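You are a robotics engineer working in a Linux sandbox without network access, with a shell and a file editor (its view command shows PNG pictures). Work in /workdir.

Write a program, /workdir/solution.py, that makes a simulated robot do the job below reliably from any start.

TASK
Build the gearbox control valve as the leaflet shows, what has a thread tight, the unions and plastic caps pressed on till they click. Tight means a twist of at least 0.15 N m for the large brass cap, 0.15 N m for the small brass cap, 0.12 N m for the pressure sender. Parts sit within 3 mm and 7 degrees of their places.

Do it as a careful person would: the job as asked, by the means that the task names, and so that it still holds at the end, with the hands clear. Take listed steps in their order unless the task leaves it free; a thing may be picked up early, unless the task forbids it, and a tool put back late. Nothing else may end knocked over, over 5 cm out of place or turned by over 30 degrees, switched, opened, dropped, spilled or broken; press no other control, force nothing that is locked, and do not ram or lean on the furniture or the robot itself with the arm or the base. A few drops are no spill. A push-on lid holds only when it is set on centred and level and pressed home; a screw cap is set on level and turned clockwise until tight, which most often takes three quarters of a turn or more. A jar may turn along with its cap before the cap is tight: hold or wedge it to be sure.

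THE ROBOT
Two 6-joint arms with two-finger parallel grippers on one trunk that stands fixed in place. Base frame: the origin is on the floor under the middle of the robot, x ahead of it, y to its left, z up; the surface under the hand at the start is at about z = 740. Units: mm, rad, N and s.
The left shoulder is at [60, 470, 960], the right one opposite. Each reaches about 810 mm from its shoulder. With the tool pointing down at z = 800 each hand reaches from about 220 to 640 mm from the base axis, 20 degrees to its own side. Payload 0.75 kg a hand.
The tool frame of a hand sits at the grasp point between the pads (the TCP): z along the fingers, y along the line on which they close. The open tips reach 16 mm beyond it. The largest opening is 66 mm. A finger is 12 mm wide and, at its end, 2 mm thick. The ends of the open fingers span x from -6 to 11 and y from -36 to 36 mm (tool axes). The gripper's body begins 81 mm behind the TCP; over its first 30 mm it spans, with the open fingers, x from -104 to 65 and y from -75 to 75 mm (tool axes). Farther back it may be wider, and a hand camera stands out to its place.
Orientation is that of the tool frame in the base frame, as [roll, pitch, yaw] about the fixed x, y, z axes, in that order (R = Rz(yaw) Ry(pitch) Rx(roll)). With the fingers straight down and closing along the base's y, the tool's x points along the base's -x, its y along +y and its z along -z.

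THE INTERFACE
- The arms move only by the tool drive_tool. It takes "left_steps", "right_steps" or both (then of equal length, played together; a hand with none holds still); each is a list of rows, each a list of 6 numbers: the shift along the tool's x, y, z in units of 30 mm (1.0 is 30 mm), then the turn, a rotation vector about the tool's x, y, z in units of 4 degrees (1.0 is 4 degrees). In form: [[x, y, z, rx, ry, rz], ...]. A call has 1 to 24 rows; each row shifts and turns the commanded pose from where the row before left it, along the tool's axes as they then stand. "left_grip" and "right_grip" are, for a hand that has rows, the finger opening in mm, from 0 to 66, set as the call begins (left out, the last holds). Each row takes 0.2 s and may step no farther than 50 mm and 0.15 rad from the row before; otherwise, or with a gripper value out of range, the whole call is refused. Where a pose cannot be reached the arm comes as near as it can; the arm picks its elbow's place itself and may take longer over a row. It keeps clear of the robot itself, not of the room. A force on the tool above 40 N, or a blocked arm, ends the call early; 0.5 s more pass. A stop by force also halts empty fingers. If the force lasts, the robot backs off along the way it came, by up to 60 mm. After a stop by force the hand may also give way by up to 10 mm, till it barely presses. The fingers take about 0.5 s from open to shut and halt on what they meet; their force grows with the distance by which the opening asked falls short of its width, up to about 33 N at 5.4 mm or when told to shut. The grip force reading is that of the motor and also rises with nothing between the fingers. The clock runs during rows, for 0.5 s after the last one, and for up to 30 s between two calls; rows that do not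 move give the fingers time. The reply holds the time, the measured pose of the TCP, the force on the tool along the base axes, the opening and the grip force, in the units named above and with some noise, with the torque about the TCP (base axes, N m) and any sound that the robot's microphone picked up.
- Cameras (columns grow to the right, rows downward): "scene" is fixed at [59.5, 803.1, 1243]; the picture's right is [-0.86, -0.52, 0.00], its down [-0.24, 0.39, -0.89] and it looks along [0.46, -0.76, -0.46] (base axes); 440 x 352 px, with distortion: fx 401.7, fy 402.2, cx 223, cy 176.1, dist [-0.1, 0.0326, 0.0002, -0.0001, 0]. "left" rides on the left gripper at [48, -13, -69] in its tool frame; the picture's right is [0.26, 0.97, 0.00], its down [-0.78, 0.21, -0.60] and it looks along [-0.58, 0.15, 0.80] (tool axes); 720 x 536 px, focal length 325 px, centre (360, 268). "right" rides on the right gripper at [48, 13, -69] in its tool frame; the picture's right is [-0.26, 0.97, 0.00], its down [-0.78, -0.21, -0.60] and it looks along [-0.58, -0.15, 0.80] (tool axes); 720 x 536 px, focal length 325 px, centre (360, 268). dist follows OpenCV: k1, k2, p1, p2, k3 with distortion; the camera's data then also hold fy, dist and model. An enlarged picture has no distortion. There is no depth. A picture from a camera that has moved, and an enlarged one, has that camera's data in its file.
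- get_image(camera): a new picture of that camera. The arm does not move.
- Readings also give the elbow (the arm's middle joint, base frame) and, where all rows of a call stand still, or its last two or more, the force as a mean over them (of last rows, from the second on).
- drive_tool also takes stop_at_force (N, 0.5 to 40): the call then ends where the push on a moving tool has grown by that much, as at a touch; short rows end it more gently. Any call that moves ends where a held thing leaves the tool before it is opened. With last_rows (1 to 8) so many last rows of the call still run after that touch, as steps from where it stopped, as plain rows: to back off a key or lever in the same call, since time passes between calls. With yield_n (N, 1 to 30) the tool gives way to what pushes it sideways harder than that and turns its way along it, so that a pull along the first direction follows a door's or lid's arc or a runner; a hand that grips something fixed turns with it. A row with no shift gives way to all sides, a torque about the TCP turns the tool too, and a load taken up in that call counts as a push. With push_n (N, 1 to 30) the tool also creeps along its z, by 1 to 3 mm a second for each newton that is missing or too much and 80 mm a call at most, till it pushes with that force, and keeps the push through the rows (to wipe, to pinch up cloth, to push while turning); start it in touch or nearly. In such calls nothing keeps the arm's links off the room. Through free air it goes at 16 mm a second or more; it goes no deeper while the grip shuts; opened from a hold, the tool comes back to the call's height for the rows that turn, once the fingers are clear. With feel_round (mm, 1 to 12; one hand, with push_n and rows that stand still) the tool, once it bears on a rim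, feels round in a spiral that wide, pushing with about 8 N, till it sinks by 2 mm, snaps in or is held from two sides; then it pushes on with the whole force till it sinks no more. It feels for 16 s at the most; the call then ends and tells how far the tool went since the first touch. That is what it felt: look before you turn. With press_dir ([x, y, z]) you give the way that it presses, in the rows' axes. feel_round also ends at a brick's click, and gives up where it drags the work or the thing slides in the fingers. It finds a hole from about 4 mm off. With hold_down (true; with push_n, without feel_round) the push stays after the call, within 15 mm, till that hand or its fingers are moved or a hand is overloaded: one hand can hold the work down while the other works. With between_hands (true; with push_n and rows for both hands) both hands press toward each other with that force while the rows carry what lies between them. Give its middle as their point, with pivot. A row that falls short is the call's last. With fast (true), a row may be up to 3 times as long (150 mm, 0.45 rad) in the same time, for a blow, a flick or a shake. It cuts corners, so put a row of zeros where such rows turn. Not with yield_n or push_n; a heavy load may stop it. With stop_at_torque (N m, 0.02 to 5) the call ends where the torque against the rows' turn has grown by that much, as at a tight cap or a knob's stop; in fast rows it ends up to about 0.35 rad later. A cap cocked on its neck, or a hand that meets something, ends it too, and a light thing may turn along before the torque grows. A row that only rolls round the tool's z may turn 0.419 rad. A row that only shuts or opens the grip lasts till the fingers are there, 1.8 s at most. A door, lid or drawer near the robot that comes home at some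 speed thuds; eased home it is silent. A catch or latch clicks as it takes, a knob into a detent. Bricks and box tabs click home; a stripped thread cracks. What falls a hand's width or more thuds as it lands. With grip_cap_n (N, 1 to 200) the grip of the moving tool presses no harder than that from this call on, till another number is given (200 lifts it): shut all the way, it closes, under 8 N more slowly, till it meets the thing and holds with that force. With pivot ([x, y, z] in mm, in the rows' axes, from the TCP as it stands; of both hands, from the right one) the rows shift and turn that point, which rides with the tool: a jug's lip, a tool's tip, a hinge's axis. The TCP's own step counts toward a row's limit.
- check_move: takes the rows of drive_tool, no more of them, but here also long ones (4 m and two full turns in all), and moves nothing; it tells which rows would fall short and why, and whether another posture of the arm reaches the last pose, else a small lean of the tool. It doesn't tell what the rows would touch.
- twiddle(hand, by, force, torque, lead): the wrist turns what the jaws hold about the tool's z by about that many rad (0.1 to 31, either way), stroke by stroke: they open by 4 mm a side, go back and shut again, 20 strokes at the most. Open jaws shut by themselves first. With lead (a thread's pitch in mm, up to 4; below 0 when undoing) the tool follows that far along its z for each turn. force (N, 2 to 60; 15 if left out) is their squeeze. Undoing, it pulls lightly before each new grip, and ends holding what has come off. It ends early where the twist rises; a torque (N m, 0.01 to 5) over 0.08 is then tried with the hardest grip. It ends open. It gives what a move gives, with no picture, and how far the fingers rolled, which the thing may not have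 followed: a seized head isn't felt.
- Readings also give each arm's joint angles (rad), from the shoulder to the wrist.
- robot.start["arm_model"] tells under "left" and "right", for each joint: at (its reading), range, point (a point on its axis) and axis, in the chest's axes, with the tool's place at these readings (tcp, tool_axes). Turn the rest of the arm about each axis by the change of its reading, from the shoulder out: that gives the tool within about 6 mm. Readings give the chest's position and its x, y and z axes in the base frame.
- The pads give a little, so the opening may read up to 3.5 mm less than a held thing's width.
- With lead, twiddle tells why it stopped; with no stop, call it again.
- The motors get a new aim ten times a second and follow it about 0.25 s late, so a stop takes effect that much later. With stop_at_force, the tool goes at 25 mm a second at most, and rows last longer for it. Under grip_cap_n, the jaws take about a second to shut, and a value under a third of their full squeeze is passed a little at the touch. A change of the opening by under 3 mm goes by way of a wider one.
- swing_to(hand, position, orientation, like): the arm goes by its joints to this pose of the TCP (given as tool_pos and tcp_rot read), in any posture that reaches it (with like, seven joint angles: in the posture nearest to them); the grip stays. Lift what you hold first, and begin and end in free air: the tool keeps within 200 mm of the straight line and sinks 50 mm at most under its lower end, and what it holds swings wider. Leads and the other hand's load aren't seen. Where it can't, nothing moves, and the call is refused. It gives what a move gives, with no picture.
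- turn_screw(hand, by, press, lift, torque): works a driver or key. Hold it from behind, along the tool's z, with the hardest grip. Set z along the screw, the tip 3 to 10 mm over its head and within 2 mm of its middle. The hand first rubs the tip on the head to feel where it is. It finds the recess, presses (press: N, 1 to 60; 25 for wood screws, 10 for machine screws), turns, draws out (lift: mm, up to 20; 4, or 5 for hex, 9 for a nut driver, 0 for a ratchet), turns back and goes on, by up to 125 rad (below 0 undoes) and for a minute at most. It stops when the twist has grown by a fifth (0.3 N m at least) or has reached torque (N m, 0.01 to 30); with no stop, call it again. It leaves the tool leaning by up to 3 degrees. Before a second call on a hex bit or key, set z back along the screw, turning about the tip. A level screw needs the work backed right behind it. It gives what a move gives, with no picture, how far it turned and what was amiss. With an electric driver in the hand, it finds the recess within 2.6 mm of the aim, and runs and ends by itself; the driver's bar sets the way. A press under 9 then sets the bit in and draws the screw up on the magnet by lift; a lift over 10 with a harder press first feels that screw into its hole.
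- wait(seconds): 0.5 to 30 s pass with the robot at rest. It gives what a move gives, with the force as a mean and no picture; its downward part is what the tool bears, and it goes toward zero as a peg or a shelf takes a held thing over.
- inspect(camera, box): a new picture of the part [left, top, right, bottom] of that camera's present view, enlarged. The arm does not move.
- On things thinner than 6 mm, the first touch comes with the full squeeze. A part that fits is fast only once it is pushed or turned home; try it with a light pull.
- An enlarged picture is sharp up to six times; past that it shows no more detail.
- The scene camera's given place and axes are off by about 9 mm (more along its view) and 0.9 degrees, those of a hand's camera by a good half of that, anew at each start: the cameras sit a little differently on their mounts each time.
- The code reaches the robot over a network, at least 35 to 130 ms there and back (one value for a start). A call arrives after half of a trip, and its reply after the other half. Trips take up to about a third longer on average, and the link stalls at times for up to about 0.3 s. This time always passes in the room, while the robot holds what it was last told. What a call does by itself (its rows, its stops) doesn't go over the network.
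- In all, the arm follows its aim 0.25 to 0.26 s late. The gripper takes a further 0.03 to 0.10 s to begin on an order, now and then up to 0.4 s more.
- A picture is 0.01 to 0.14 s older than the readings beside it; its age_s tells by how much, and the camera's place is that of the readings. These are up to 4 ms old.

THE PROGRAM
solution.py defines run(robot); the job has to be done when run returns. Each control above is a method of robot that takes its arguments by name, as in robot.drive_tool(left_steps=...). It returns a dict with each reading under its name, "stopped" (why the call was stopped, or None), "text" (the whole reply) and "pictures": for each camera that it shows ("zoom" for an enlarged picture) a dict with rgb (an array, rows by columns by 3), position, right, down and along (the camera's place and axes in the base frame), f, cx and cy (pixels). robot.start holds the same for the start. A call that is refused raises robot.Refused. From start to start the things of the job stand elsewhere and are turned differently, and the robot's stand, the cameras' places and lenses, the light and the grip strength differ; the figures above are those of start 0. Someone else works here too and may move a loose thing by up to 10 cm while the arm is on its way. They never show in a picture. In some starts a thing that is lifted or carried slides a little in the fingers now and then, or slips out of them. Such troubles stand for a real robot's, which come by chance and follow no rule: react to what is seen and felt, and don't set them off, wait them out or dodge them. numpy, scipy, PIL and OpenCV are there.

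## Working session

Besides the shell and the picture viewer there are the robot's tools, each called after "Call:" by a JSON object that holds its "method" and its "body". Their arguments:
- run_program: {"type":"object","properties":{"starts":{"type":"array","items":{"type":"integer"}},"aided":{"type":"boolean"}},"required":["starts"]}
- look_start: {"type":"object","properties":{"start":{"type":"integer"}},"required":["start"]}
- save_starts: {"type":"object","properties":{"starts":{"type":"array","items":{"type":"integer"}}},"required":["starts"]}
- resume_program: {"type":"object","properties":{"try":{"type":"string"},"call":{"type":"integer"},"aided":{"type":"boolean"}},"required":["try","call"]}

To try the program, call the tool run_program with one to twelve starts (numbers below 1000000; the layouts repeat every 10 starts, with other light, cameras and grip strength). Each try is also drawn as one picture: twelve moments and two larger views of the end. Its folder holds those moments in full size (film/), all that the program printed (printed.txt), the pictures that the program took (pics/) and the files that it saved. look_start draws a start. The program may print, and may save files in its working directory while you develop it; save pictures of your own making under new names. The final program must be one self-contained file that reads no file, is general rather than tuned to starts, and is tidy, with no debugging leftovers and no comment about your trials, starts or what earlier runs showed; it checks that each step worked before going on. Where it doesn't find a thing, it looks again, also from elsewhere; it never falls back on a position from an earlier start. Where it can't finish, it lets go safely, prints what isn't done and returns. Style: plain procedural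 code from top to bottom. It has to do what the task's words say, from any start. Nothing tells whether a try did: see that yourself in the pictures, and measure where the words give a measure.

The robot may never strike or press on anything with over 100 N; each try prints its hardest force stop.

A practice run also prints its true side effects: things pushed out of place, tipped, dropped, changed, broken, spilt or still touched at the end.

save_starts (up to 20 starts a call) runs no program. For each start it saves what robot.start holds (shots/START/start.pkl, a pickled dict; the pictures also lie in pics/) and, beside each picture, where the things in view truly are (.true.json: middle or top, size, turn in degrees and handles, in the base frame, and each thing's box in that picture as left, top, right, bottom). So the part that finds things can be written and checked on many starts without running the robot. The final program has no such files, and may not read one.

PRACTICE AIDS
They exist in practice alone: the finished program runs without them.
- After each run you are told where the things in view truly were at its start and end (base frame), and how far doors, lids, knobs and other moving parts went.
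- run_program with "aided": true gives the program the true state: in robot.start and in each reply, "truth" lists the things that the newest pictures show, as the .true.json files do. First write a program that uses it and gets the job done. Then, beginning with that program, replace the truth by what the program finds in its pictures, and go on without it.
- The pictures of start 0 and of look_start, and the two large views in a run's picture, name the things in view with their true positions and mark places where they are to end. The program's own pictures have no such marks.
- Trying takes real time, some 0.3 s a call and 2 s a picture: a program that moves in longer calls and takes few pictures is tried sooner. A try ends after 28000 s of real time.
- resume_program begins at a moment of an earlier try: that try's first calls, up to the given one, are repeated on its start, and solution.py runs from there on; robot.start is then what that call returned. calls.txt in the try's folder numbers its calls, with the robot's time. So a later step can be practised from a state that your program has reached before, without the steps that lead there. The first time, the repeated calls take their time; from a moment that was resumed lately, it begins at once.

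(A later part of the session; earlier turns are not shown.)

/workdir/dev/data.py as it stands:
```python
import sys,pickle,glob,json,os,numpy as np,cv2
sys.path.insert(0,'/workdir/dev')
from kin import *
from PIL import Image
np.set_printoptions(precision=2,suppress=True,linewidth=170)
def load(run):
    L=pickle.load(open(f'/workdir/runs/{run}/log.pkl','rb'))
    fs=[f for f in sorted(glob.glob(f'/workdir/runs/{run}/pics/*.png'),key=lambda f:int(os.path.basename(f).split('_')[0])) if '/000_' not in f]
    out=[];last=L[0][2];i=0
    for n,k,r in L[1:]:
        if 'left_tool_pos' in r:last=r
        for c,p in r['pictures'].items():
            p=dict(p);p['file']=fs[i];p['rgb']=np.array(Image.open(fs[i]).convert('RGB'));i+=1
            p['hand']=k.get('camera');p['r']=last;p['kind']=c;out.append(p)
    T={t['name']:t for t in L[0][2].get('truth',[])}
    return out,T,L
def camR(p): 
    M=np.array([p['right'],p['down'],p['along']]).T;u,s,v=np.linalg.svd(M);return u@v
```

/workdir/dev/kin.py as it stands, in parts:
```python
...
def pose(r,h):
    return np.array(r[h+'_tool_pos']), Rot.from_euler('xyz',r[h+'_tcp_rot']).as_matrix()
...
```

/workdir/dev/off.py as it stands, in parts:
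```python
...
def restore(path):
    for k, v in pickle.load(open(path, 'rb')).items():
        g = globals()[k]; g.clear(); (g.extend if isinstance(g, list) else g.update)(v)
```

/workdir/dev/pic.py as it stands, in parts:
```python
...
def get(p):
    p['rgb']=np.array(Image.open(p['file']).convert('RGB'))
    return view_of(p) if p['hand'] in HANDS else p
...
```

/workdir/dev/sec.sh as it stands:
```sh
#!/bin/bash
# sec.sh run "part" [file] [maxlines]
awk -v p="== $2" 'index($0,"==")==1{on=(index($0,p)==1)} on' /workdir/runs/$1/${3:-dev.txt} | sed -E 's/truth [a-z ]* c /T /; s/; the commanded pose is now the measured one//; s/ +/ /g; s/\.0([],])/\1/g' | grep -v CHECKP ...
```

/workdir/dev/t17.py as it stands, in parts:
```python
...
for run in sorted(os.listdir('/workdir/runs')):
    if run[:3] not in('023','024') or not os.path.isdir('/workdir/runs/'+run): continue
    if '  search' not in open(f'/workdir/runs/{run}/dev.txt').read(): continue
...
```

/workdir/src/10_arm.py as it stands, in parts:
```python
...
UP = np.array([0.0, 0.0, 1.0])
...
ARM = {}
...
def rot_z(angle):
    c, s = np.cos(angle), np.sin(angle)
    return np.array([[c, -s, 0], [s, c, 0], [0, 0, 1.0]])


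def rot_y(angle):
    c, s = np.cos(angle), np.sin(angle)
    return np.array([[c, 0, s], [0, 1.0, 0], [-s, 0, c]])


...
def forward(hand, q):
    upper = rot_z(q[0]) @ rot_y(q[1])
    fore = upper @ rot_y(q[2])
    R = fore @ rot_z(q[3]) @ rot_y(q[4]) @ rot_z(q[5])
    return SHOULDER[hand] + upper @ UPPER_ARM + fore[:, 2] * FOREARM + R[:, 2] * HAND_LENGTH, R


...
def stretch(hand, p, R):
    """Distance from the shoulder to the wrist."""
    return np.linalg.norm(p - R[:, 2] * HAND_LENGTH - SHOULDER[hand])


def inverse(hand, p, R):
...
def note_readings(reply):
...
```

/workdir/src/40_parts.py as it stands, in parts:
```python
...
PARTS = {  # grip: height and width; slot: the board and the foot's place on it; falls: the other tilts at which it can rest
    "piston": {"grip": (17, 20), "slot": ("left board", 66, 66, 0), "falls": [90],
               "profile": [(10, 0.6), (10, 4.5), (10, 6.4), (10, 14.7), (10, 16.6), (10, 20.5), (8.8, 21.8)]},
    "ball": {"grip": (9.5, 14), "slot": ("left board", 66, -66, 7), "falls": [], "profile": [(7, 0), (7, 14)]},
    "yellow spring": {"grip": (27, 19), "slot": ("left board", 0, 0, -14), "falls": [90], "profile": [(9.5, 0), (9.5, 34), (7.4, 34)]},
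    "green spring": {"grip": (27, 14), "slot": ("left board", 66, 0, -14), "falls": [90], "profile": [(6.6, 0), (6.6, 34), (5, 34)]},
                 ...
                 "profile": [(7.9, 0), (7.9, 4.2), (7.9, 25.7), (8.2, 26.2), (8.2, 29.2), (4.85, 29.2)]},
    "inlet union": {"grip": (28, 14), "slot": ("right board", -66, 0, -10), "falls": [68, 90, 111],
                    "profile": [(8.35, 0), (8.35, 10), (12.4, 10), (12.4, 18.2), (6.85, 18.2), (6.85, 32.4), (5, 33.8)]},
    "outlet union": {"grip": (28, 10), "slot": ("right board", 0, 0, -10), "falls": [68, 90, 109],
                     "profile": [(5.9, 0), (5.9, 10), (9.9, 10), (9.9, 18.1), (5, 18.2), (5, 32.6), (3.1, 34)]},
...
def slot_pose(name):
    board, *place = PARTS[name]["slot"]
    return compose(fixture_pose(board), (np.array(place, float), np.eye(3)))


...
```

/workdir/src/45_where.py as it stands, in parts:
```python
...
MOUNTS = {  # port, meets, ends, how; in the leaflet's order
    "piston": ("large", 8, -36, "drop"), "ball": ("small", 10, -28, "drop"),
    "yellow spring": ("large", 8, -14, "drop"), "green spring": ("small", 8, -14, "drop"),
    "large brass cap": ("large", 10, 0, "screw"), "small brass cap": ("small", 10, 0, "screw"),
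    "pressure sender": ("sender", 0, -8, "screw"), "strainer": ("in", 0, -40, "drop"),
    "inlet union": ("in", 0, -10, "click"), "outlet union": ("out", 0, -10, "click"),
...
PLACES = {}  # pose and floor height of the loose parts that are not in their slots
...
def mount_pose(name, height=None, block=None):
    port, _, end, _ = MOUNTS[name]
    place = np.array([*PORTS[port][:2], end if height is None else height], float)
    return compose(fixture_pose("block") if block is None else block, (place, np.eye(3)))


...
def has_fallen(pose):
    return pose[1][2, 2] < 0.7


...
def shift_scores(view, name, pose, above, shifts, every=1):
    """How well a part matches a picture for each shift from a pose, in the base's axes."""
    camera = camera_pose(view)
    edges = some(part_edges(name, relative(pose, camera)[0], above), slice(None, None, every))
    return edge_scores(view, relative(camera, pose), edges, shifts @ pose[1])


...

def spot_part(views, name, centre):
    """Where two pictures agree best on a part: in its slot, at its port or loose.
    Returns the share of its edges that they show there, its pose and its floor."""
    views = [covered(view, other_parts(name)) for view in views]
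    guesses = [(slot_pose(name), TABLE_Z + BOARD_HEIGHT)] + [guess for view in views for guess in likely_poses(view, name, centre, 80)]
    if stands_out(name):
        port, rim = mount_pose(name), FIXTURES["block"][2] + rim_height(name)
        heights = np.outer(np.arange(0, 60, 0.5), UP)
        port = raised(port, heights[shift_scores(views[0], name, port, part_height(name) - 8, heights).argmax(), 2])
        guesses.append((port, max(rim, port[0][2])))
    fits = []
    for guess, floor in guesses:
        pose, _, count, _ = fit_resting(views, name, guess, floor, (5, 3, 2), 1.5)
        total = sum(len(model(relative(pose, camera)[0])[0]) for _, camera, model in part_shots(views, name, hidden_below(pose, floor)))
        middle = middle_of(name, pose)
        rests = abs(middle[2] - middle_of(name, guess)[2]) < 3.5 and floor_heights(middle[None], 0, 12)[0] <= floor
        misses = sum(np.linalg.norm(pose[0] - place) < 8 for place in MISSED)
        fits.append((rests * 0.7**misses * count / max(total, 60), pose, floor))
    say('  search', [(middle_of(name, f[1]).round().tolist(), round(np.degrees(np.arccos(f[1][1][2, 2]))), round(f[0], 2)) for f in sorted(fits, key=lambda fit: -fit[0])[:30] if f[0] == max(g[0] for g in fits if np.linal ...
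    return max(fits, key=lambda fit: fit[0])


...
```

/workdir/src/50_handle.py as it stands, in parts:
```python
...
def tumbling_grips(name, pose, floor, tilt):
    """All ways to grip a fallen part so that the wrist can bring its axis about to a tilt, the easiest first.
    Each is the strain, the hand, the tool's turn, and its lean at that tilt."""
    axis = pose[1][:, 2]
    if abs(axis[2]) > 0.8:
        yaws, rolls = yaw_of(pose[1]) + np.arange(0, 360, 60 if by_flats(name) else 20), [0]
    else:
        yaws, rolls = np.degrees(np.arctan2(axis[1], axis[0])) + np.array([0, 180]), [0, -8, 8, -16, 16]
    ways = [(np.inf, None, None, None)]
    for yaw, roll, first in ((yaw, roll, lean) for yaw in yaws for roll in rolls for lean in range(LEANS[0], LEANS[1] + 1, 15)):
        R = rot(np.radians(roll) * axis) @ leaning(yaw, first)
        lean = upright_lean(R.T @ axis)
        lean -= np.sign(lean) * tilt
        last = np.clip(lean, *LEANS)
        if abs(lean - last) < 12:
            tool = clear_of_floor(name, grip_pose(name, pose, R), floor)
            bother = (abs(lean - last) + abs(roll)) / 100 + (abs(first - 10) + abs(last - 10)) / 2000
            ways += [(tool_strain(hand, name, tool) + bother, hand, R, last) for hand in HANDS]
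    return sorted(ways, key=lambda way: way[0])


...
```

```bash
cd /workdir; W=210 dev/sec.sh 025_start69 "outlet union" dev.txt 50; echo -----; W=210 dev/sec.sh 025_start69 "outlet union" trace.txt 100 | sed -n 40,100p
```

```text
== outlet union 118 205.1 cpu 47 wall 393
 first plan right [330. -40. 740.] 8 36 58
 seen [-0.13 0.58 -0.26 0.02 -0.05 0.36] 0.77 T [509, -145, 765] inblock [ 244.8 -103.1] z [748, 782] yaw -91.0 tilt 0
 seen twice [ 0.02 0.2 -0.56 -0.15 -0.01 0.62] 0.73
 shut t 224.2 p [-0.87 -1. 0.79] [-0.06 0.15 -0.47] F [-4.93, -3.84, 2.82] T [-0.01, -0.15, 0] w 8.4 33.2 
 in hand [-0.03 0.16 0.73 -0.06 0.4 0. ] 0.77 69 slid [ 0. -0.4 2.06 0.43 1.32 0.01] 0.74 68
 carried T [330, -41, 778] inblock [ 111.3 -261.3] z [761, 795] yaw -69.0 tilt 0
 stood [ 1.84 3.68 -0.24] [-1.3 -1.3 4.1]
 left plan 0.0 22 -62 -40 0
 seen [ 2.15 -0.37 -0.13 0.02 0.02 -0.03] 0.78 T [334, -36, 757] inblock [ 107.1 -256.5] z [740, 774] yaw -70.0 tilt 0
 seen twice [-0.6 -0.1 1.33 0.11 -0.09 -0.89] 0.7
 shut t 260.9 p [-1.13 1.19 -2.04] [0.23 0.11 0.19] F [-2.28, 4.04, 1.7] T [0.01, -0.02, -0.02] w 8.5 33.2 
 in hand [ 0.1 0.13 0.89 0.05 -0.11 -0.02] 0.24 23 slid [ 5.94 0.95 0.29 0.67 -7.62 -0.02] 0.83 62
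 carried T [562, 51, 827] inblock [ 61. -16.8] z [808, 845] yaw -52.0 tilt 8 stretch 581
 block seen [ 0.16 -0.07 0.41 -0.24 0.12 0.02] 0.84 177 1
 sunk [-0.38 0.17 -7.04] way 6.5 [ 1.72 -1.27]
 enter 0 from [ 3.61 -1.49 -0.97] to [-0.38 0.17 -7.04] 6.5
 block seen [-0.21 -0.05 0.25 -0.26 -0.02 -0.01] 0.87 271 1
 seat -2.0 0.1 at end 0.1
TROUBLE the outlet union is not seen at its port T [547, 64, 807] inblock [ 45.6 -29.4] z [786, 827] yaw -58.0 tilt 36 [21.5, 22.5]
 search [([549, 61, 806], 66, np.float64(0.53)), ([552, 57, 802], 118, np.float64(0.51)), ([616, 73, 807], 89, np.float64(0.46)), ([545, 64, 807], 64, np.float64(0.46))]
 search [([546, 61, 808], 62, np.float64(0.62)), ([552, 57, 802], 116, np.float64(0.49)), ([623, 67, 805], 108, np.float64(0.47)), ([597, 86, 804], 114, np.float64(0.47))]
 tumbling (np.float64(0.030973015228649294), 'left') (np.float64(0.029026984771350704), 'left')
 seen [-0.89 -0.58 1.43 -2.61 2.26 -0.03] 0.47 T [547, 64, 807] inblock [ 45.6 -29.4] z [786, 827] yaw -58.0 tilt 36
 seen twice [-0.4 -1.01 -0.07 -2.4 1.56 -0.01] 0.36
 shut t 377.5 p [-0.61 -2.31 2.27] [-0.29 -0.17 -0.31] F [-3.32, 1.65, 2.65] T [0.06, 0.11, 0.04] w 8.3 33.0 
 to spot 0.0 [320. -70. 740.] 0 lean 27
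 carried T [323, -66, 773] inblock [ 134.7 -272.5] z [752, 794] yaw 94.0 tilt 28
 stood [ 0.73 -2.14 2.62] [-3. 9. 4.8]
 search [([316, -53, 748], 92, np.float64(0.58)), ([317, -59, 748], 92, np.float64(0.5)), ([315, -58, 749], 109, np.float64(0.48)), ([313, -61, 751], 68, np.float64(0.44))]
 search [([316, -53, 750], 91, np.float64(0.6)), ([316, -60, 754], 0, np.float64(0.42)), ([315, -58, 749], 110, np.float64(0.41)), ([318, -58, 750], 94, np.float64(0.4))]
 search [([438, -34, 751], 69, np.float64(0.37)), ([508, -146, 764], 0, np.float64(0.35)), ([437, -33, 750], 90, np.float64(0.32)), ([444, -28, 751], 67, np.float64(0.29))]
 search [([478, -250, 752], 66, np.float64(0.38)), ([441, -249, 753], 66, np.float64(0.36)), ([403, -206, 753], 65, np.float64(0.36)), ([400, -231, 754], 68, np.float64(0.36))]
 search [([616, 11, 750], 73, np.float64(0.41)), ([621, 11, 752], 66, np.float64(0.4)), ([626, 12, 750], 115, np.float64(0.36)), ([605, 31, 804], 110, np.float64(0.36))]
 search [([593, 91, 804], 110, np.float64(0.56)), ([588, 94, 806], 64, np.float64(0.52)), ([587, 85, 806], 68, np.float64(0.52)), ([587, 87, 805], 64, np.float64(0.52))]
 search [([579, -256, 749], 95, np.float64(0.31)), ([564, -358, 753], 109, np.float64(0.31)), ([542, -343, 755], 68, np.float64(0.3)), ([517, -365, 751], 66, np.float64(0.29))]
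 search [([486, 196, 749], 92, np.float64(0.45)), ([486, 195, 749], 106, np.float64(0.44)), ([486, 198, 750], 68, np.float64(0.42)), ([490, 206, 752], 65, np.float64(0.42))]
 search [([584, 226, 754], 66, np.float64(0.37)), ([596, 203, 806], 68, np.float64(0.35)), ([566, 223, 747], 115, np.float64(0.34)), ([591, 229, 751], 71, np.float64(0.33))]
 search [([413, 425, 752], 70, np.float64(0.45)), ([411, 436, 753], 73, np.float64(0.41)), ([415, 407, 751], 67, np.float64(0.41)), ([495, 449, 769], 87, np.float64(0.38))]
 search [([551, 456, 767], 86, np.float64(0.29)), ([615, 455, 751], 66, np.float64(0.28)), ([619, 454, 749], 109, np.float64(0.27)), ([597, 330, 769], 68, np.float64(0.26))]
 tumbling (np.float64(2.649167436375247), 'left') (np.float64(0.0005230298167725564), 'right')
 seen [ 0.64 0.08 0.68 1.87 -0.66 0. ] 0.5 T [318, -53, 750] inblock [ 121.1 -275.2] z [739, 761] yaw 25.0 tilt 90
 seen twice [ 0.03 -0.23 -0.08 -0.59 -0.28 -0.02] 0.51
 shut t 796.4 p [-1.92 -1.36 -0.62] [-0.36 0.08 -0.03] F [-1.07, -1.91, 1.87] T [-0.04, 0.04, 0.02] w 8.4 32.8 
 to spot 0.06 [320. -70. 740.] 0 lean 11
 carried T [320, -74, 773] inblock [ 142.1 -276.9] z [759, 787] yaw -31.0 tilt 89
 stood [ 0.36 1.46 -1.28] [-4.3 -7.1 7.7]
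 search [([319, -72, 750], 89, np.float64(0.81)), ([316, -76, 750], 93, np.float64(0.59)), ([316, -78, 750], 70, np.float64(0.45)), ([317, -76, 751], 65, np.float64(0.4))]
 tumbling (np.float64(0.04468758544471223), 'left') (np.float64(0.0003124145552877735), 'right')
 seen [ 1.22 0.14 -0.33 2.64 -0.55 0.03] 0.71 T [321, -70, 750] inblock [ 138.3 -275.2] z [736, 764] yaw -33.0 tilt 90
-----
 sink [ 1.94 -1.44 5.5 ] push 2.4 5.3 [ -2. -10. -12. -1. -1. -2.] [0.79 1.1 0.05]
 sink [-0.38 0.17 -0.54] push 4.0 3.0 [ 1. -5. -13. -1. -1. -2.] [1.27 1.72 0.21]
 sunk [-0.38 0.17 -7.04] way 6.5 [ 1.72 -1.27]
 enter 0 from [ 3.61 -1.49 -0.97] to [-0.38 0.17 -7.04] 6.5
 block seen [-0.21 -0.05 0.25 -0.26 -0.02 -0.01] 0.87 271 1
 seat -2.0 0.1 at end 0.1
TROUBLE the outlet union is not seen at its port T [547, 64, 807] inblock [ 45.6 -29.4] z [786, 827] yaw -58.0 tilt 36 [21.5, 22.5]
 search [([549, 61, 806], 66, np.float64(0.53)), ([552, 57, 802], 118, np.float64(0.51)), ([616, 73, 807], 89, np.float64(0.46)), ([545, 64, 807], 64, np.float64(0.46))]
 search [([546, 61, 808], 62, np.float64(0.62)), ([552, 57, 802], 116, np.float64(0.49)), ([623, 67, 805], 108, np.float64(0.47)), ([597, 86, 804], 114, np.float64(0.47))]
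 tumbling (np.float64(0.030973015228649294), 'left') (np.float64(0.029026984771350704), 'left')
 seen [-0.89 -0.58 1.43 -2.61 2.26 -0.03] 0.47 T [547, 64, 807] inblock [ 45.6 -29.4] z [786, 827] yaw -58.0 tilt 36
 seen twice [-0.4 -1.01 -0.07 -2.4 1.56 -0.01] 0.36
 lower [-1.82 -0.54 5.1 ] 1.6 -0.0 [-1. -7. 5. -2. 8. 1.]
 lower [-1.33 -0.84 2.37] 2.1 -0.5 [-2. -5. 4. -4. 8. 2.]
 lower [-1.35 -0.84 0.77] 1.9 0.2 [-3. -6. 3. -5. 11. 3.]
 shut t 377.5 p [-0.61 -2.31 2.27] [-0.29 -0.17 -0.31] F [-3.32, 1.65, 2.65] T [0.06, 0.11, 0.04] w 8.3 33.0 
 lift [-0.58 -0.04 0.36] -4.2
 lift [-1.14 -0.03 2.89] -4.0
 lift [-1.37 0.29 6.03] -4.5
 to spot 0.0 [320. -70. 740.] 0 lean 27
 carried T [323, -66, 773] inblock [ 134.7 -272.5] z [752, 794] yaw 94.0 tilt 28
 lower [-0.27 1.35 14.14] 1.4 0.4 [ 4. -7. 4. 5. 5. 2.]
 lower [-0.31 0.81 11.18] 1.4 -0.4 [ 4. -5. 4. 5. 4. 2.]
 lower [ 1.21 -0.05 10.73] 3.0 1.4 [ 3. -6. -0. 8. 6. -3.]
 lower [ 2.24 -0.27 10.62] 4.8 3.1 [ 3. -7. -5. 8. 9. -3.]
 stood [ 0.73 -2.14 2.62] [-3. 9. 4.8]
 search [([316, -53, 748], 92, np.float64(0.58)), ([317, -59, 748], 92, np.float64(0.5)), ([315, -58, 749], 109, np.float64(0.48)), ([313, -61, 751], 68, np.float64(0.44))]
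 search [([316, -53, 750], 91, np.float64(0.6)), ([316, -60, 754], 0, np.float64(0.42)), ([315, -58, 749], 110, np.float64(0.41)), ([318, -58, 750], 94, np.float64(0.4))]
 search [([438, -34, 751], 69, np.float64(0.37)), ([508, -146, 764], 0, np.float64(0.35)), ([437, -33, 750], 90, np.float64(0.32)), ([444, -28, 751], 67, np.float64(0.29))]
 search [([478, -250, 752], 66, np.float64(0.38)), ([441, -249, 753], 66, np.float64(0.36)), ([403, -206, 753], 65, np.float64(0.36)), ([400, -231, 754], 68, np.float64(0.36))]
 search [([616, 11, 750], 73, np.float64(0.41)), ([621, 11, 752], 66, np.float64(0.4)), ([626, 12, 750], 115, np.float64(0.36)), ([605, 31, 804], 110, np.float64(0.36))]
 search [([593, 91, 804], 110, np.float64(0.56)), ([588, 94, 806], 64, np.float64(0.52)), ([587, 85, 806], 68, np.float64(0.52)), ([587, 87, 805], 64, np.float64(0.52))]
 search [([579, -256, 749], 95, np.float64(0.31)), ([564, -358, 753], 109, np.float64(0.31)), ([542, -343, 755], 68, np.float64(0.3)), ([517, -365, 751], 66, np.float64(0.29))]
 search [([486, 196, 749], 92, np.float64(0.45)), ([486, 195, 749], 106, np.float64(0.44)), ([486, 198, 750], 68, np.float64(0.42)), ([490, 206, 752], 65, np.float64(0.42))]
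 search [([584, 226, 754], 66, np.float64(0.37)), ([596, 203, 806], 68, np.float64(0.35)), ([566, 223, 747], 115, np.float64(0.34)), ([591, 229, 751], 71, np.float64(0.33))]
 search [([413, 425, 752], 70, np.float64(0.45)), ([411, 436, 753], 73, np.float64(0.41)), ([415, 407, 751], 67, np.float64(0.41)), ([495, 449, 769], 87, np.float64(0.38))]
 search [([551, 456, 767], 86, np.float64(0.29)), ([615, 455, 751], 66, np.float64(0.28)), ([619, 454, 749], 109, np.float64(0.27)), ([597, 330, 769], 68, np.float64(0.26))]
 tumbling (np.float64(2.649167436375247), 'left') (np.float64(0.0005230298167725564), 'right')
 seen [ 0.64 0.08 0.68 1.87 -0.66 0. ] 0.5 T [318, -53, 750] inblock [ 121.1 -275.2] z [739, 761] yaw 25.0 tilt 90
 seen twice [ 0.03 -0.23 -0.08 -0.59 -0.28 -0.02] 0.51
 lower [-1. -0.37 5.27] 2.1 -0.8 [-3. -7. -3. -2. 0. 2.]
 lower [-0.72 -0.12 3.97] 2.3 0.3 [ -3. -10. -2. -3. 0. 3.]
 lower [-2.1 0.78 -0.35] 1.5 -1.9 [-2. -6. -1. -2. 2. 4.]
 shut t 796.4 p [-1.92 -1.36 -0.62] [-0.36 0.08 -0.03] F [-1.07, -1.91, 1.87] T [-0.04, 0.04, 0.02] w 8.4 32.8 
 lift [-0.05 -0.1 0.28] -4.2
 lift [0.29 0.04 2.71] -4.0
 lift [0.44 0.31 7.08] -4.3
 to spot 0.06 [320. -70. 740.] 0 lean 11
 carried T [320, -74, 773] inblock [ 142.1 -276.9] z [759, 787] yaw -31.0 tilt 89
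 lower [-1.48 0.31 11.2 ] 2.3 -1.5 [-2. -4. 5. 2. 2. -4.]
 lower [-0.92 0.25 9.61] 2.8 -0.4 [-2. -6. 6. 2. 0. -3.]
 lower [-0.26 0.36 7.29] 3.8 -0.4 [-1. -3. 2. 2. 4. -3.]
 lower [0.47 0.51 7.14] 6.6 1.8 [-1. -7. 0. 4. 8. -2.]
 lower [1.42 0.49 6.72] 7.7 3.0 [ 3. -10. -2. 3. 11. 0.]
 stood [ 0.36 1.46 -1.28] [-4.3 -7.1 7.7]
 search [([319, -72, 750], 89, np.float64(0.81)), ([316, -76, 750], 93, np.float64(0.59)), ([316, -78, 750], 70, np.float64(0.45)), ([317, -76, 751], 65, np.float64(0.4))]
 tumbling (np.float64(0.04468758544471223), 'left') (np.float64(0.0003124145552877735), 'right')
 seen [ 1.22 0.14 -0.33 2.64 -0.55 0.03] 0.71 T [321, -70, 750] inblock [ 138.3 -275.2] z [736, 764] yaw -33.0 tilt 90
 seen twice [-0.06 0.55 -0.08 0.27 -0.04 -0.36] 0.6
 lower [ 1.02 -0.11 6.93] 3.1 1.8 [ 1. -8. 4. 4. 3. -7.]
 lower [ 0.24 -0.33 2.93] 3.0 -0.5 [ 2. -4. 3. 4. 4. -5.]
```

```bash
cd /workdir; W=210 dev/sec.sh 025_start69 "outlet union" trace.txt 42 | sed -n 22,42p; python3 - <<'E'
import pickle,numpy as np
L=pickle.load(open('/workdir/runs/025_start69/log.pkl','rb'))
for i,(n,k,d) in enumerate(L):
    if 150<i<200 and d.get('truth'):
        t=[t for t in d['truth'] if 'outlet' in t['name']]
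        print(i,n,d.get('time'),d.get('left_width'),[ (x['centre'],x.get('tilt'),x.get('yaw')) for x in t])
E
```

```text
 lower [4.1 0.4 7.76] 4.1 3.7 [ 1. -6. -16. 0. 15. 4.]
 stood [ 1.84 3.68 -0.24] [-1.3 -1.3 4.1]
 left plan 0.0 22 -62 -40 0
 seen [ 2.15 -0.37 -0.13 0.02 0.02 -0.03] 0.78 T [334, -36, 757] inblock [ 107.1 -256.5] z [740, 774] yaw -70.0 tilt 0
 seen twice [-0.6 -0.1 1.33 0.11 -0.09 -0.89] 0.7
 lower [0.37 0.39 4.99] 3.2 0.1 [ 0. -8. -3. 2. 0. -0.]
 lower [-0.24 0.1 2.07] 1.6 -0.6 [ 0. -7. -3. 2. 2. -1.]
 lower [-1.77 0.03 -1.98] 1.1 -2.6 [ 0. -4. -3. 2. 6. -1.]
 shut t 260.9 p [-1.13 1.19 -2.04] [0.23 0.11 0.19] F [-2.28, 4.04, 1.7] T [0.01, -0.02, -0.02] w 8.5 33.2 
 lift [-0.58 0.12 -0.11] -3.9
 lift [-0.77 0.07 3.31] -3.8
 lift [-0.85 -0.11 7.45] -3.8
 in hand [ 0.1 0.13 0.89 0.05 -0.11 -0.02] 0.24 23 slid [ 5.94 0.95 0.29 0.67 -7.62 -0.02] 0.83 62
 carried T [562, 51, 827] inblock [ 61. -16.8] z [808, 845] yaw -52.0 tilt 8 stretch 581
 block seen [ 0.16 -0.07 0.41 -0.24 0.12 0.02] 0.84 177 1
 lower [ 3.21 -1.49 -0.97] 7.3 -5.8 [-2. 12. -8. -1. 2. -3.]
 sink [ 1.86 -1.45 5.64] push 0.1 1.2 [ -2. -2. -13. -2. 5. -2.] [0.52 0.82 0.05]
 sink [ 1.81 -1.5 5.49] push 1.1 3.1 [ -2. 4. -31. -1. 15. -2.] [0.75 1.06 0.04]
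 sink [ 1.94 -1.44 5.5 ] push 2.4 5.3 [ -2. -10. -12. -1. -1. -2.] [0.79 1.1 0.05]
 sink [-0.38 0.17 -0.54] push 4.0 3.0 [ 1. -5. -13. -1. -1. -2.] [1.27 1.72 0.21]
 sunk [-0.38 0.17 -7.04] way 6.5 [ 1.72 -1.27]
151 drive_tool 256.6 28.2 [([334.0, -36.0, 757.0], 0, -70.0)]
152 get_image None None [([334.0, -36.0, 757.0], 0, -70.0)]
153 drive_tool 257.6 28.2 [([334.0, -36.0, 757.0], 0, -70.0)]
154 drive_tool 258.4 28.2 [([334.0, -36.0, 757.0], 0, -70.0)]
155 drive_tool 259.2 28.2 [([334.0, -36.0, 757.0], 0, -70.0)]
156 drive_tool 260.9 8.5 [([336.0, -38.0, 758.0], 8, -74.0)]
157 drive_tool 261.9 8.5 [([335.0, -38.0, 758.0], 8, -74.0)]
158 drive_tool 262.9 8.5 [([335.0, -38.0, 761.0], 8, -74.0)]
159 drive_tool 263.9 8.5 [([335.0, -38.0, 765.0], 8, -74.0)]
160 drive_tool 268.0 8.5 [([562.0, 51.0, 827.0], 8, -52.0)]
161 get_image None None [([562.0, 51.0, 827.0], 8, -52.0)]
162 drive_tool 269.8 8.5 [([555.0, 55.0, 820.0], 0, -52.0)]
163 drive_tool 270.6 8.5 [([553.0, 56.0, 812.0], 0, -52.0)]
164 drive_tool 271.6 8.5 [([552.0, 57.0, 812.0], 1, -52.0)]
165 drive_tool 272.7 8.5 [([552.0, 57.0, 812.0], 1, -52.0)]
166 drive_tool 273.7 8.5 [([552.0, 57.0, 812.0], 1, -52.0)]
167 drive_tool 274.7 8.5 [([552.0, 59.0, 806.0], 0, -53.0)]
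168 drive_tool 275.8 8.5 [([554.0, 57.0, 815.0], 1, -53.0)]
169 drive_tool 277.6 21.5 [([547.0, 64.0, 807.0], 36, -58.0)]
170 drive_tool 279.6 21.5 [([547.0, 64.0, 807.0], 36, -58.0)]
171 get_image None None [([547.0, 64.0, 807.0], 36, -58.0)]
172 drive_tool 281.1 33.3 [([547.0, 64.0, 807.0], 36, -58.0)]
173 drive_tool 285.8 33.3 [([547.0, 64.0, 807.0], 36, -58.0)]
174 drive_tool 287.2 33.3 [([547.0, 64.0, 807.0], 36, -58.0)]
175 drive_tool 291.3 66.2 [([547.0, 64.0, 807.0], 36, -58.0)]
176 get_image None None [([547.0, 64.0, 807.0], 36, -58.0)]
177 drive_tool 294.7 66.2 [([547.0, 64.0, 807.0], 36, -58.0)]
178 get_image None None [([547.0, 64.0, 807.0], 36, -58.0)]
179 drive_tool 328.1 66.2 [([547.0, 64.0, 807.0], 36, -58.0)]
180 get_image None None [([547.0, 64.0, 807.0], 36, -58.0)]
181 drive_tool 331.5 66.2 [([547.0, 64.0, 807.0], 36, -58.0)]
182 get_image None None [([547.0, 64.0, 807.0], 36, -58.0)]
183 drive_tool 367.1 24.0 [([547.0, 64.0, 807.0], 36, -58.0)]
184 drive_tool 369.9 24.0 [([547.0, 64.0, 807.0], 36, -58.0)]
185 get_image None None [([547.0, 64.0, 807.0], 36, -58.0)]
186 drive_tool 371.7 24.0 [([547.0, 64.0, 807.0], 36, -58.0)]
187 drive_tool 373.1 24.0 [([547.0, 64.0, 807.0], 36, -58.0)]
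188 get_image None None [([547.0, 64.0, 807.0], 36, -58.0)]
189 drive_tool 374.2 24.0 [([547.0, 64.0, 807.0], 36, -58.0)]
190 drive_tool 375.0 24.0 [([547.0, 64.0, 807.0], 36, -58.0)]
191 drive_tool 375.8 24.0 [([547.0, 64.0, 807.0], 36, -58.0)]
192 drive_tool 377.5 8.3 [([547.0, 62.0, 807.0], 33, -49.0)]
193 drive_tool 378.5 8.3 [([546.0, 62.0, 808.0], 33, -50.0)]
194 drive_tool 379.5 8.3 [([546.0, 63.0, 810.0], 33, -49.0)]
195 drive_tool 380.6 8.3 [([546.0, 63.0, 813.0], 33, -49.0)]
196 drive_tool 387.1 8.3 [([364.0, -49.0, 847.0], 29, 70.0)]
197 drive_tool 389.7 8.3 [([323.0, -66.0, 773.0], 28, 94.0)]
198 drive_tool 390.9 8.3 [([325.0, -67.0, 762.0], 28, 94.0)]
199 drive_tool 391.8 8.3 [([325.0, -68.0, 761.0], 28, 94.0)]
```

```bash
cd /workdir/dev; cat off.py | head -30; cat > an28.py <<'E'
import sys,pickle
from off import *
run,a,b=sys.argv[1],int(sys.argv[2]),int(sys.argv[3])
L=pickle.load(open(f'/workdir/runs/{run}/log.pkl','rb'))
restore(f'/workdir/runs/{run}/ck_survey.pkl')
for i in range(a,b):
    n,k,d=L[i]
    if n!='drive_tool': continue
    note_readings(d); h='left' if 'left_steps' in k else 'right'
    c=d['_arm'][h]['command']; q=ARM[h]['q']; qc=inverse(h,*c)
    print(i,len(k[h+'_steps']),'p',forward(h,q)[0].round(1),'cmd',c[0].round(1),'stretch',round(stretch(h,*forward(h,q)),1),round(stretch(h,*c),1),'q',q[1:3].round(3),'lag',((q-qc)*1000).round(),d[h+'_wrist_force'],[l for l in d['text'].split('\n') if 'short' in l or 'reach' in l])
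E
python3 an28.py 025_start69 156 172
```

```text
# offline harness: exec the sources
import glob,sys,pickle,numpy as np
from PIL import Image
exec(''.join(open(f).read() for f in sorted(glob.glob('/workdir/src/[1-8]*.py'))))
from data import load
np.set_printoptions(precision=2,suppress=True,linewidth=170)
def view_of(p,mask=True):
    note_readings(p['r']);v=make_view(p['hand'],p)
    if mask:v['hidden']=finger_mask(v)
    return v
def overlay(v,pose,edges,k=2,mask=False,crop=None,gamma=1):
    im=cv2.resize((255*(v['rgb']/255)**gamma).astype('u1'),None,fx=k,fy=k,interpolation=cv2.INTER_CUBIC)
    if mask:
        cs=cv2.findContours(cv2.resize(v['hidden'].astype('u1'),None,fx=k,fy=k),cv2.RETR_LIST,cv2.CHAIN_APPROX_NONE)[0];cv2.drawContours(im,cs,-1,(0,255,255),1)
    px=outline(v,pose,edges)[1]
    for u in px:cv2.circle(im,tuple(((u+.5)*k*16-8).astype(int).tolist()),16,(255,0,255),-1,cv2.LINE_AA,4)
    if crop:
        c=((px.min(0)+px.max(0))/2*k if len(px) else np.array([360,268])*k).astype(int)
        im=cv2.copyMakeBorder(im,crop,crop,crop,crop,cv2.BORDER_CONSTANT)[c[1]+crop//2:c[1]+crop//2+crop,c[0]+crop//2:c[0]+crop//2+crop].copy()
    return im
def grid(ims,cols,f='/workdir/m.png',sc=1):
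    ims=list(ims)+[0*ims[0]]*(-len(ims)%cols)
    im=np.vstack([np.hstack(ims[i:i+cols]) for i in range(0,len(ims),cols)])
    Image.fromarray(cv2.resize(im,None,fx=sc,fy=sc,interpolation=cv2.INTER_AREA)).save(f)
say=print
def trace(*a): pass
def dd(a, b):
    d = difference(a, b); return np.r_[d[:3], np.degrees(d[3:])]
def restore(path):
    for k, v in pickle.load(open(path, 'rb')).items():
156 4 p [334.7 -31.8 777.3] cmd [334.4 -31.3 774.7] stretch 500.2 499.7 q [0.78 1.4 ] lag [ 0. -4. -3. -1.  6. -1.] [-1.4, 4.2, 1.2] []
157 2 p [334.5 -31.3 777.2] cmd [337.4 -36.8 799.4] stretch 500.2 500.2 q [0.77 1.4 ] lag [-0. 39.  0.  2. -3. -1.] [1.6, -3.9, -3.9] []
158 2 p [334.4 -31.3 780.6] cmd [337.4 -36.9 803.4] stretch 500.3 500.5 q [0.77 1.39] lag [-0. 39.  1.  1. -3. -1.] [1.3, -2.8, -3.8] []
159 2 p [334.2 -31.3 784.8] cmd [337.4 -37.  807.4] stretch 500.4 500.9 q [0.76 1.39] lag [-0. 38.  3.  1. -4. -0.] [1.4, -3.3, -3.8] []
160 17 p [558.5  56.4 845.8] cmd [558.6  57.9 842.3] stretch 582.2 580.9 q [0.97 0.76] lag [  1.   2. -15. -10.  13.   1.] [0.6, -0.1, 2.2] []
162 3 p [552.1  58.7 839.6] cmd [552.3  58.3 839.4] stretch 599.5 600.4 q [1.11 0.48] lag [  1. -10.  20.  -3. -13.   0.] [-10.2, 8.9, -0.5] []
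163 1 p [550.5  59.6 831.6] cmd [551.6  60.6 836.6] stretch 598.4 598.0 q [1.11 0.51] lag [-2. 12. -8. -1.  2. -3.] [6.5, -5.0, 7.3] []
164 2 p [549.5  60.6 831.8] cmd [548.8  62.9 826.2] stretch 599.0 598.4 q [1.11 0.5 ] lag [ -2.  -2. -13.  -2.   5.  -2.] [-9.6, 7.6, 1.2] []
165 2 p [549.5  60.4 831.7] cmd [548.1  63.4 824.1] stretch 600.3 598.9 q [1.13 0.47] lag [ -2.   4. -31.  -1.  15.  -2.] [-10.1, 7.7, 3.1] []
166 2 p [549.7  60.4 831.7] cmd [547.4  63.9 821.3] stretch 600.6 600.1 q [1.13 0.46] lag [ -2. -10. -12.  -1.  -1.  -2.] [-9.6, 7.8, 5.3] []
167 2 p [549.3  62.7 825.7] cmd [546.3  64.8 818. ] stretch 600.9 600.4 q [1.15 0.45] lag [  1.  -5. -13.  -1.  -1.  -2.] [-5.6, 6.3, 3.0] []
168 2 p [551.1  60.9 834.8] cmd [551.   61.3 836.7] stretch 602.3 600.9 q [1.15 0.41] lag [ -1.  22. -38.   0.  23.  -2.] [4.4, -1.9, 1.0] []
169 3 p [550.7  61.1 834.1] cmd [551.   61.3 836.7] stretch 602.2 600.9 q [1.15 0.42] lag [ -1.  21. -35.   0.  22.  -2.] [5.8, -4.3, 0.3] []
170 7 p [550.2  60.9 861. ] cmd [552.6  59.4 888.5] stretch 605.3 605.0 q [1.17 0.28] lag [ -0.  59. -32.  -1.  13.  -1.] [4.9, -4.3, -1.3] []
```

```bash
cd /workdir; cp -r src /tmp/src_025; python3 - <<'E'
import re
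def sub(f,a,b,n=1):
    s=open('src/'+f).read(); assert s.count(a)==n,(f,a,s.count(a)); open('src/'+f,'w').write(s.replace(a,b))
# B
sub('40_parts.py','"falls": [68, 90, 111]','"falls": [68, 90, 111, 180]')
sub('40_parts.py','"falls": [68, 90, 109]','"falls": [68, 90, 109, 180]')
# A
sub('45_where.py','return pose[1][2, 2] < 0.7','return pose[1][2, 2] < 0.99')
sub('50_handle.py','if abs(axis[2]) > 0.8:','if abs(axis[2]) > 0.99:')
sub('45_where.py','''def spot_part(views, name, centre):
    """Where two pictures agree best on a part: in its slot, at its port or loose.
''','''def leaning_poses(views, name, mouth):
    """The poses in which a part is caught askew in the mouth of a hole that match the pictures best."""
    shifts, guesses = np.mgrid[-4.5:4.6:1.5, -4.5:4.6:1.5, -3:3.1:1.5].reshape(3, -1).T, []
    for tilt, heading in np.radians(np.mgrid[14:48:11, 0:360:15].reshape(2, -1).T):
        R = rot_z(heading) @ rot_y(tilt) @ rot_z(np.pi / 2)
        foot = mouth + 3 * UP - 6 * R[:, 2]
        scores = sum(shift_scores(view, name, (foot, R), 6.0, shifts, 2) for view in views)
        guesses.append((scores.max(), (foot + shifts[scores.argmax()], R)))
    return [pose for _, pose in sorted(guesses, key=lambda guess: -guess[0])[:6]]


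def spot_part(views, name, centre):
    """Where two pictures agree best on a part: in its slot or at its port, upright or askew, or loose.
''')
sub('45_where.py','''        guesses.append((port, max(rim, port[0][2])))
''','''        guesses.append((port, max(rim, port[0][2])))
    mouths = [mount_pose(name, MOUNTS[name][1])[0]] + [slot_pose(name)[0] - PARTS[name]["slot"][3] * UP] * (PARTS[name]["slot"][3] < 0)
    for mouth in mouths if PARTS[name]["falls"] else []:
        guesses += [(pose, mouth[2]) for pose in leaning_poses(views, name, mouth)]
''')
E
cd dev; cat t15.py t18.py | head -70
```

```text
# show search picture pair number k of a part, with the true place marked
from pic import *
TN = {'piston': 'bronze piston', 'ball': 'steel ball', 'strainer': 'oil strainer', 'inlet union': 'brass inlet union', 'outlet union': 'steel outlet union', 'spool': 'selector spool', 'lever': 'red selector lever', 'black cap': 'black lever cap'}
def pairs(run,name):
    P,L=pictures(run); a,b=span(run,name)
    l=[p for p in P if a<p['call']<=b and p['kind'] in HANDS and p['r'][p['kind']+'_width']>63]
    return list(zip(l[::2],l[1::2]))
if __name__=='__main__':
    run,name,ks=sys.argv[1],sys.argv[2],[int(k) for k in sys.argv[3:]]
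    restore(f'/workdir/runs/{run}/ck_survey.pkl'); ims=[]
    for k in ks:
        for p in pairs(run,name)[k]:
            v=get(p); t=p['truth'][TN.get(name,name)]; cam=camera_pose(v)
            u=project(v,relative(cam,(np.zeros(3),np.eye(3))),np.array([t['centre']],float))[0][0]
            xx,yy,_,free=cv2.split(slopes_of(v)); busy=cv2.GaussianBlur(np.minimum(xx+yy,6)*free,(0,0),7)
            im=(255*(v['rgb']/255)**0.8).astype('u1').copy(); cv2.circle(im,tuple(u.astype(int).tolist()),45,(255,0,255),1); ims.append(im)
            print(p['call'],t['centre'],u.round(),busy[int(np.clip(u[1],0,535)),int(np.clip(u[0],0,719))])
    grid(ims,2,sc=0.8)
# ranks of the good guesses in the search
from t15 import *
import off,time
D=pickle.load(open('searches.pkl','rb'))
CASES=[98,99,110,97,171,172,170,16,17,19,22,23,31,50,82,88,89,91,92,124,130,131,134,135,159,160,163,164,167,0,1,6,18,45,49,80,128,132,168]
def case(i):
    d=D[i]; restore(d['ck']); off.PLACES.pop(d['name'],None)
    views=[get(dict(d['p'])),get(dict(d['q']))]
    return d,d['name'],[covered(v,other_parts(d['name'])) for v in views],np.array(d['truth']['centre'],float)
def share(views,name,guess,floor):
    pose,_,count,_=fit_resting(views,name,guess,floor,(5,3,2),1.5)
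    total=sum(len(model(relative(pose,camera)[0])[0]) for _,camera,model in part_shots(views,name,hidden_below(pose,floor)))
    return count/max(total,60)*(abs(middle_of(name,pose)[2]-middle_of(name,guess)[2])<3.5),pose
if __name__=='__main__':
  for i in CASES[int(sys.argv[1])::2]:
    d,name,views,c=case(i); t0=time.time(); out=[]
    for v in views:
        G=likely_poses(v,name,d['centre'],10**6)
        near=[k for k,(g,f) in enumerate(G) if np.linalg.norm(middle_of(name,g)[:2]-c[:2])<25]
        F=[(k,share(views,name,*G[k])) for k in near[:40]]
        best=max([f[1][0] for f in F],default=0)
        good=[(j,k) for j,(k,f) in enumerate(F) if f[0]>0.93*best]
        out.append((len(G),round(best,2),good[:2]))
    print(i,name,d['truth']['tilt'],out,round(time.time()-t0),flush=True)
```

```bash
cd /workdir; sed -i 's/floor_heights(middle\[None\], 0, 12)\[0\] <= floor$/floor_heights(middle[None], 0, 12)[0] < floor + 1/' src/45_where.py; grep -n "floor + 1" src/45_where.py; cd dev; cp searches.pkl searches_old.pkl; sed -e "s/not in('023','024')/not in('025',)/; s/searches.pkl/searches25.pkl/" t17.py > t21.py; python3 t21.py | cut -c1-120 | awk '{t=$(NF-1); if (t>10) print}' | head -70
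```

```text
212:        rests = abs(middle[2] - middle_of(name, guess)[2]) < 3.5 and floor_heights(middle[None], 0, 12)[0] < floor + 1
3 025_start60 spool 962 [592.0, 439.0, 781.0] 32 26
4 025_start60 spool 966 [592.0, 439.0, 781.0] 32 57
14 025_start60 spool 1013 [592.0, 439.0, 781.0] 32 30
15 025_start60 spool 1017 [592.0, 439.0, 781.0] 32 55
33 025_start60 spool 1099 [592.0, 439.0, 781.0] 32 53
36 025_start60 spool 1118 [592.0, 439.0, 781.0] 32 21
37 025_start60 spool 1122 [592.0, 439.0, 781.0] 32 57
55 025_start60 spool 1202 [592.0, 439.0, 781.0] 32 56
60 025_start62 yellow spring 162 [548.0, 351.0, 768.0] 90 4
61 025_start62 yellow spring 190 [329.0, -67.0, 750.0] 90 8
62 025_start62 yellow spring 218 [325.0, -19.0, 757.0] 180 11
63 025_start62 large brass cap 337 [299.0, -6.0, 752.0] 180 46
64 025_start62 large brass cap 364 [334.0, -119.0, 756.0] 90 8
67 025_start62 outlet union 897 [511.0, -139.0, 768.0] 90 25
68 025_start62 outlet union 923 [319.0, -68.0, 750.0] 90 9
78 025_start65 spool 919 [591.0, 443.0, 772.0] 75 30
79 025_start65 spool 946 [361.0, 33.0, 755.0] 83 5
94 025_start66 black cap 1076 [589.0, 410.0, 769.0] 89 24
95 025_start66 black cap 1102 [319.0, -66.0, 751.0] 89 5
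98 025_start68 inlet union 68 [376.0, -10.0, 757.0] 180 46
99 025_start68 inlet union 72 [376.0, -10.0, 757.0] 180 71
100 025_start68 inlet union 77 [376.0, -10.0, 757.0] 180 94
109 025_start68 inlet union 122 [376.0, -10.0, 757.0] 180 38
110 025_start68 inlet union 127 [376.0, -10.0, 757.0] 180 71
111 025_start68 inlet union 132 [376.0, -10.0, 757.0] 180 92
124 025_start68 inlet union 198 [376.0, -10.0, 757.0] 180 94
125 025_start68 inlet union 203 [376.0, -10.0, 757.0] 180 70
131 025_start68 inlet union 236 [376.0, -10.0, 757.0] 180 23
132 025_start68 inlet union 240 [376.0, -10.0, 757.0] 180 94
133 025_start68 inlet union 245 [376.0, -10.0, 757.0] 180 71
142 025_start68 inlet union 293 [376.0, -10.0, 757.0] 180 16
143 025_start68 inlet union 298 [376.0, -10.0, 757.0] 180 72
144 025_start68 inlet union 303 [376.0, -10.0, 757.0] 180 93
153 025_start69 outlet union 176 [547.0, 64.0, 807.0] 36 13
154 025_start69 outlet union 180 [547.0, 64.0, 807.0] 36 21
155 025_start69 outlet union 208 [318.0, -53.0, 750.0] 90 10
156 025_start69 outlet union 212 [318.0, -53.0, 750.0] 90 54
166 025_start69 outlet union 280 [321.0, -70.0, 750.0] 90 4
168 025_start78 inlet union 68 [526.0, -88.0, 771.0] 33 23
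169 025_start78 inlet union 72 [526.0, -88.0, 771.0] 33 17
179 025_start78 inlet union 123 [526.0, -88.0, 771.0] 33 11
180 025_start78 inlet union 127 [526.0, -88.0, 771.0] 33 18
193 025_start78 inlet union 189 [526.0, -88.0, 771.0] 33 20
204 025_start78 inlet union 246 [526.0, -88.0, 771.0] 33 19
215 025_start78 inlet union 311 [526.0, -88.0, 771.0] 33 20
224
```

```bash
cd /workdir/dev; cat > t22.py <<'E'
from t15 import *
import off,time
D=pickle.load(open('searches25.pkl','rb'))
for i in [3,14,36,98,109,153,168,169,179,60,61,63,64,67,68,78,79,94,95,155,166,5,6,170][int(sys.argv[1])::2]:
    d=D[i]; restore(d['ck']); off.PLACES.pop(d['name'],None); t0=time.time()
    print(i,d['name'],d['truth']['centre'],d['truth']['tilt'],round(d['d']),end=' ')
    spot_part([get(dict(d['p'])),get(dict(d['q']))],d['name'],d['centre']); sys.stdout.flush()
print(time.time()-t0)
E
(OMP_NUM_THREADS=1 python3 t22.py 0 > /tmp/a0.txt 2>&1 &  OMP_NUM_THREADS=1 python3 t22.py 1 > /tmp/a1.txt 2>&1; wait); cat /tmp/a0.txt /tmp/a1.txt | sed 's/np.float64//g; s/\.0,/,/g' | cut -c1-170
```

```text
3 spool [592, 439, 781.0] 32 26   search [([591, 446, 780.0], 29, (0.74)), ([596, 446, 771.0], 83, (0.51)), ([591, 444, 780.0], 37, (0.48)), ([589, 446, 787.0], 1, (0.45)
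36 spool [592, 439, 781.0] 32 21   search [([591, 446, 780.0], 30, (0.78)), ([597, 445, 771.0], 81, (0.42)), ([594, 448, 771.0], 83, (0.38)), ([569, 442, 779.0], 35, (0.3
109 inlet union [376, -10, 757.0] 180 38   search [([376, -14, 758.0], 179, (0.81)), ([376, -14, 758.0], 179, (0.81)), ([377, -15, 760.0], 0, (0.43)), ([537, -102, 767.0]
168 inlet union [526, -88, 771.0] 33 23   search [([524, -92, 771.0], 31, (0.77)), ([524, -93, 769.0], 14, (0.52)), ([525, -91, 771.0], 77, (0.47)), ([593, 46, 810.0], 67
179 inlet union [526, -88, 771.0] 33 11   search [([524, -92, 771.0], 32, (0.8)), ([524, -93, 769.0], 13, (0.5)), ([526, -91, 769.0], 82, (0.47)), ([597, -28, 751.0], 114
61 yellow spring [329, -67, 750.0] 90 8   search [([324, -68, 750.0], 90, (0.83)), ([325, -68, 749.0], 90, (0.69)), ([324, -67, 748.0], 90, (0.5)), ([535, 377, 773.0], 23
64 large brass cap [334, -119, 756.0] 90 8   search [([330, -120, 755.0], 91, (0.77)), ([330, -120, 755.0], 91, (0.77)), ([329, -120, 757.0], 90, (0.58)), ([325, -126, 75
68 outlet union [319, -68, 750.0] 90 9   search [([315, -69, 750.0], 89, (0.79)), ([313, -73, 749.0], 92, (0.58)), ([421, 43, 750.0], 115, (0.48)), ([312, -75, 750.0], 70
79 spool [361, 33, 755.0] 83 5   search [([356, 33, 754.0], 83, (0.75)), ([355, 35, 752.0], 107, (0.51)), ([354, 36, 754.0], 108, (0.49)), ([351, 40, 755.0], 109, (0.44))
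95 black cap [319, -66, 751.0] 89 5   search [([320, -68, 751.0], 90, (0.77)), ([319, -68, 751.0], 88, (0.63)), ([319, -68, 751.0], 88, (0.63)), ([318, -70, 753.0], 86, (
166 outlet union [321, -70, 750.0] 90 4   search [([319, -72, 750.0], 89, (0.8)), ([316, -76, 750.0], 93, (0.59)), ([315, -78, 750.0], 72, (0.48)), ([315, -77, 747.0], 11
6 spool [592, 439, 781.0] 32 228   search [([594, 445, 780.0], 34, (0.79)), ([593, 445, 780.0], 18, (0.75)), ([578, 443, 775.0], 0, (0.34)), ([460, 420, 772.0], 111, (0.3
25.38743805885315
14 spool [592, 439, 781.0] 32 30   search [([592, 446, 780.0], 36, (0.75)), ([595, 445, 772.0], 79, (0.5)), ([573, 427, 773.0], 106, (0.43)), ([582, 449, 772.0], 82, (0.4
98 inlet union [376, -10, 757.0] 180 46   search [([377, -12, 758.0], 180, (0.93)), ([377, -12, 758.0], 180, (0.93)), ([385, -7, 757.0], 63, (0.5)), ([380, -10, 758.0], 0
153 outlet union [547, 64, 807.0] 36 13   search [([547, 60, 806.0], 37, (0.72)), ([548, 61, 807.0], 66, (0.54)), ([588, 85, 806.0], 68, (0.52)), ([546, 62, 808.0], 45, (
169 inlet union [526, -88, 771.0] 33 17   search [([525, -92, 771.0], 32, (0.8)), ([526, -92, 770.0], 86, (0.42)), ([524, -92, 771.0], 68, (0.41)), ([614, 36, 807.0], 93,
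60 yellow spring [548, 351, 768.0] 90 4   search [([545, 349, 768.0], 93, (0.91)), ([545, 349, 768.0], 87, (0.83)), ([545, 349, 768.0], 87, (0.83)), ([542, 350, 773.0], 0
63 large brass cap [299, -6, 752.0] 180 46   search [([295, -7, 753.0], 178, (0.72)), ([295, -7, 753.0], 178, (0.72)), ([295, -5, 751.0], 0, (0.6)), ([294, -9, 756.0], 92
67 outlet union [511, -139, 768.0] 90 25   search [([506, -141, 768.0], 89, (0.85)), ([503, -143, 768.0], 102, (0.67)), ([509, -139, 769.0], 74, (0.56)), ([499, -147, 766
78 spool [591, 443, 772.0] 75 30   search [([584, 445, 773.0], 76, (0.81)), ([580, 443, 771.0], 85, (0.55)), ([598, 448, 757.0], 113, (0.54)), ([605, 450, 755.0], 82, (0.
94 black cap [589, 410, 769.0] 89 24   search [([591, 408, 770.0], 90, (0.91)), ([589, 408, 770.0], 94, (0.85)), ([589, 408, 770.0], 94, (0.85)), ([590, 409, 769.0], 176,
155 outlet union [318, -53, 750.0] 90 10   search [([317, -59, 748.0], 93, (0.5)), ([314, -56, 748.0], 97, (0.49)), ([315, -57, 748.0], 109, (0.48)), ([313, -62, 752.0], 
5 spool [592, 439, 781.0] 32 171   search [([592, 445, 781.0], 34, (0.53)), ([660, 215, 754.0], 107, (0.38)), ([656, 188, 756.0], 80, (0.34)), ([658, 193, 756.0], 84, (0.
170 inlet union [526, -88, 771.0] 33 152   search [([499, -1, 754.0], 72, (0.35)), ([524, -92, 770.0], 24, (0.31)), ([417, -166, 751.0], 124, (0.31)), ([418, -78, 750.0],
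21.780772924423218
```

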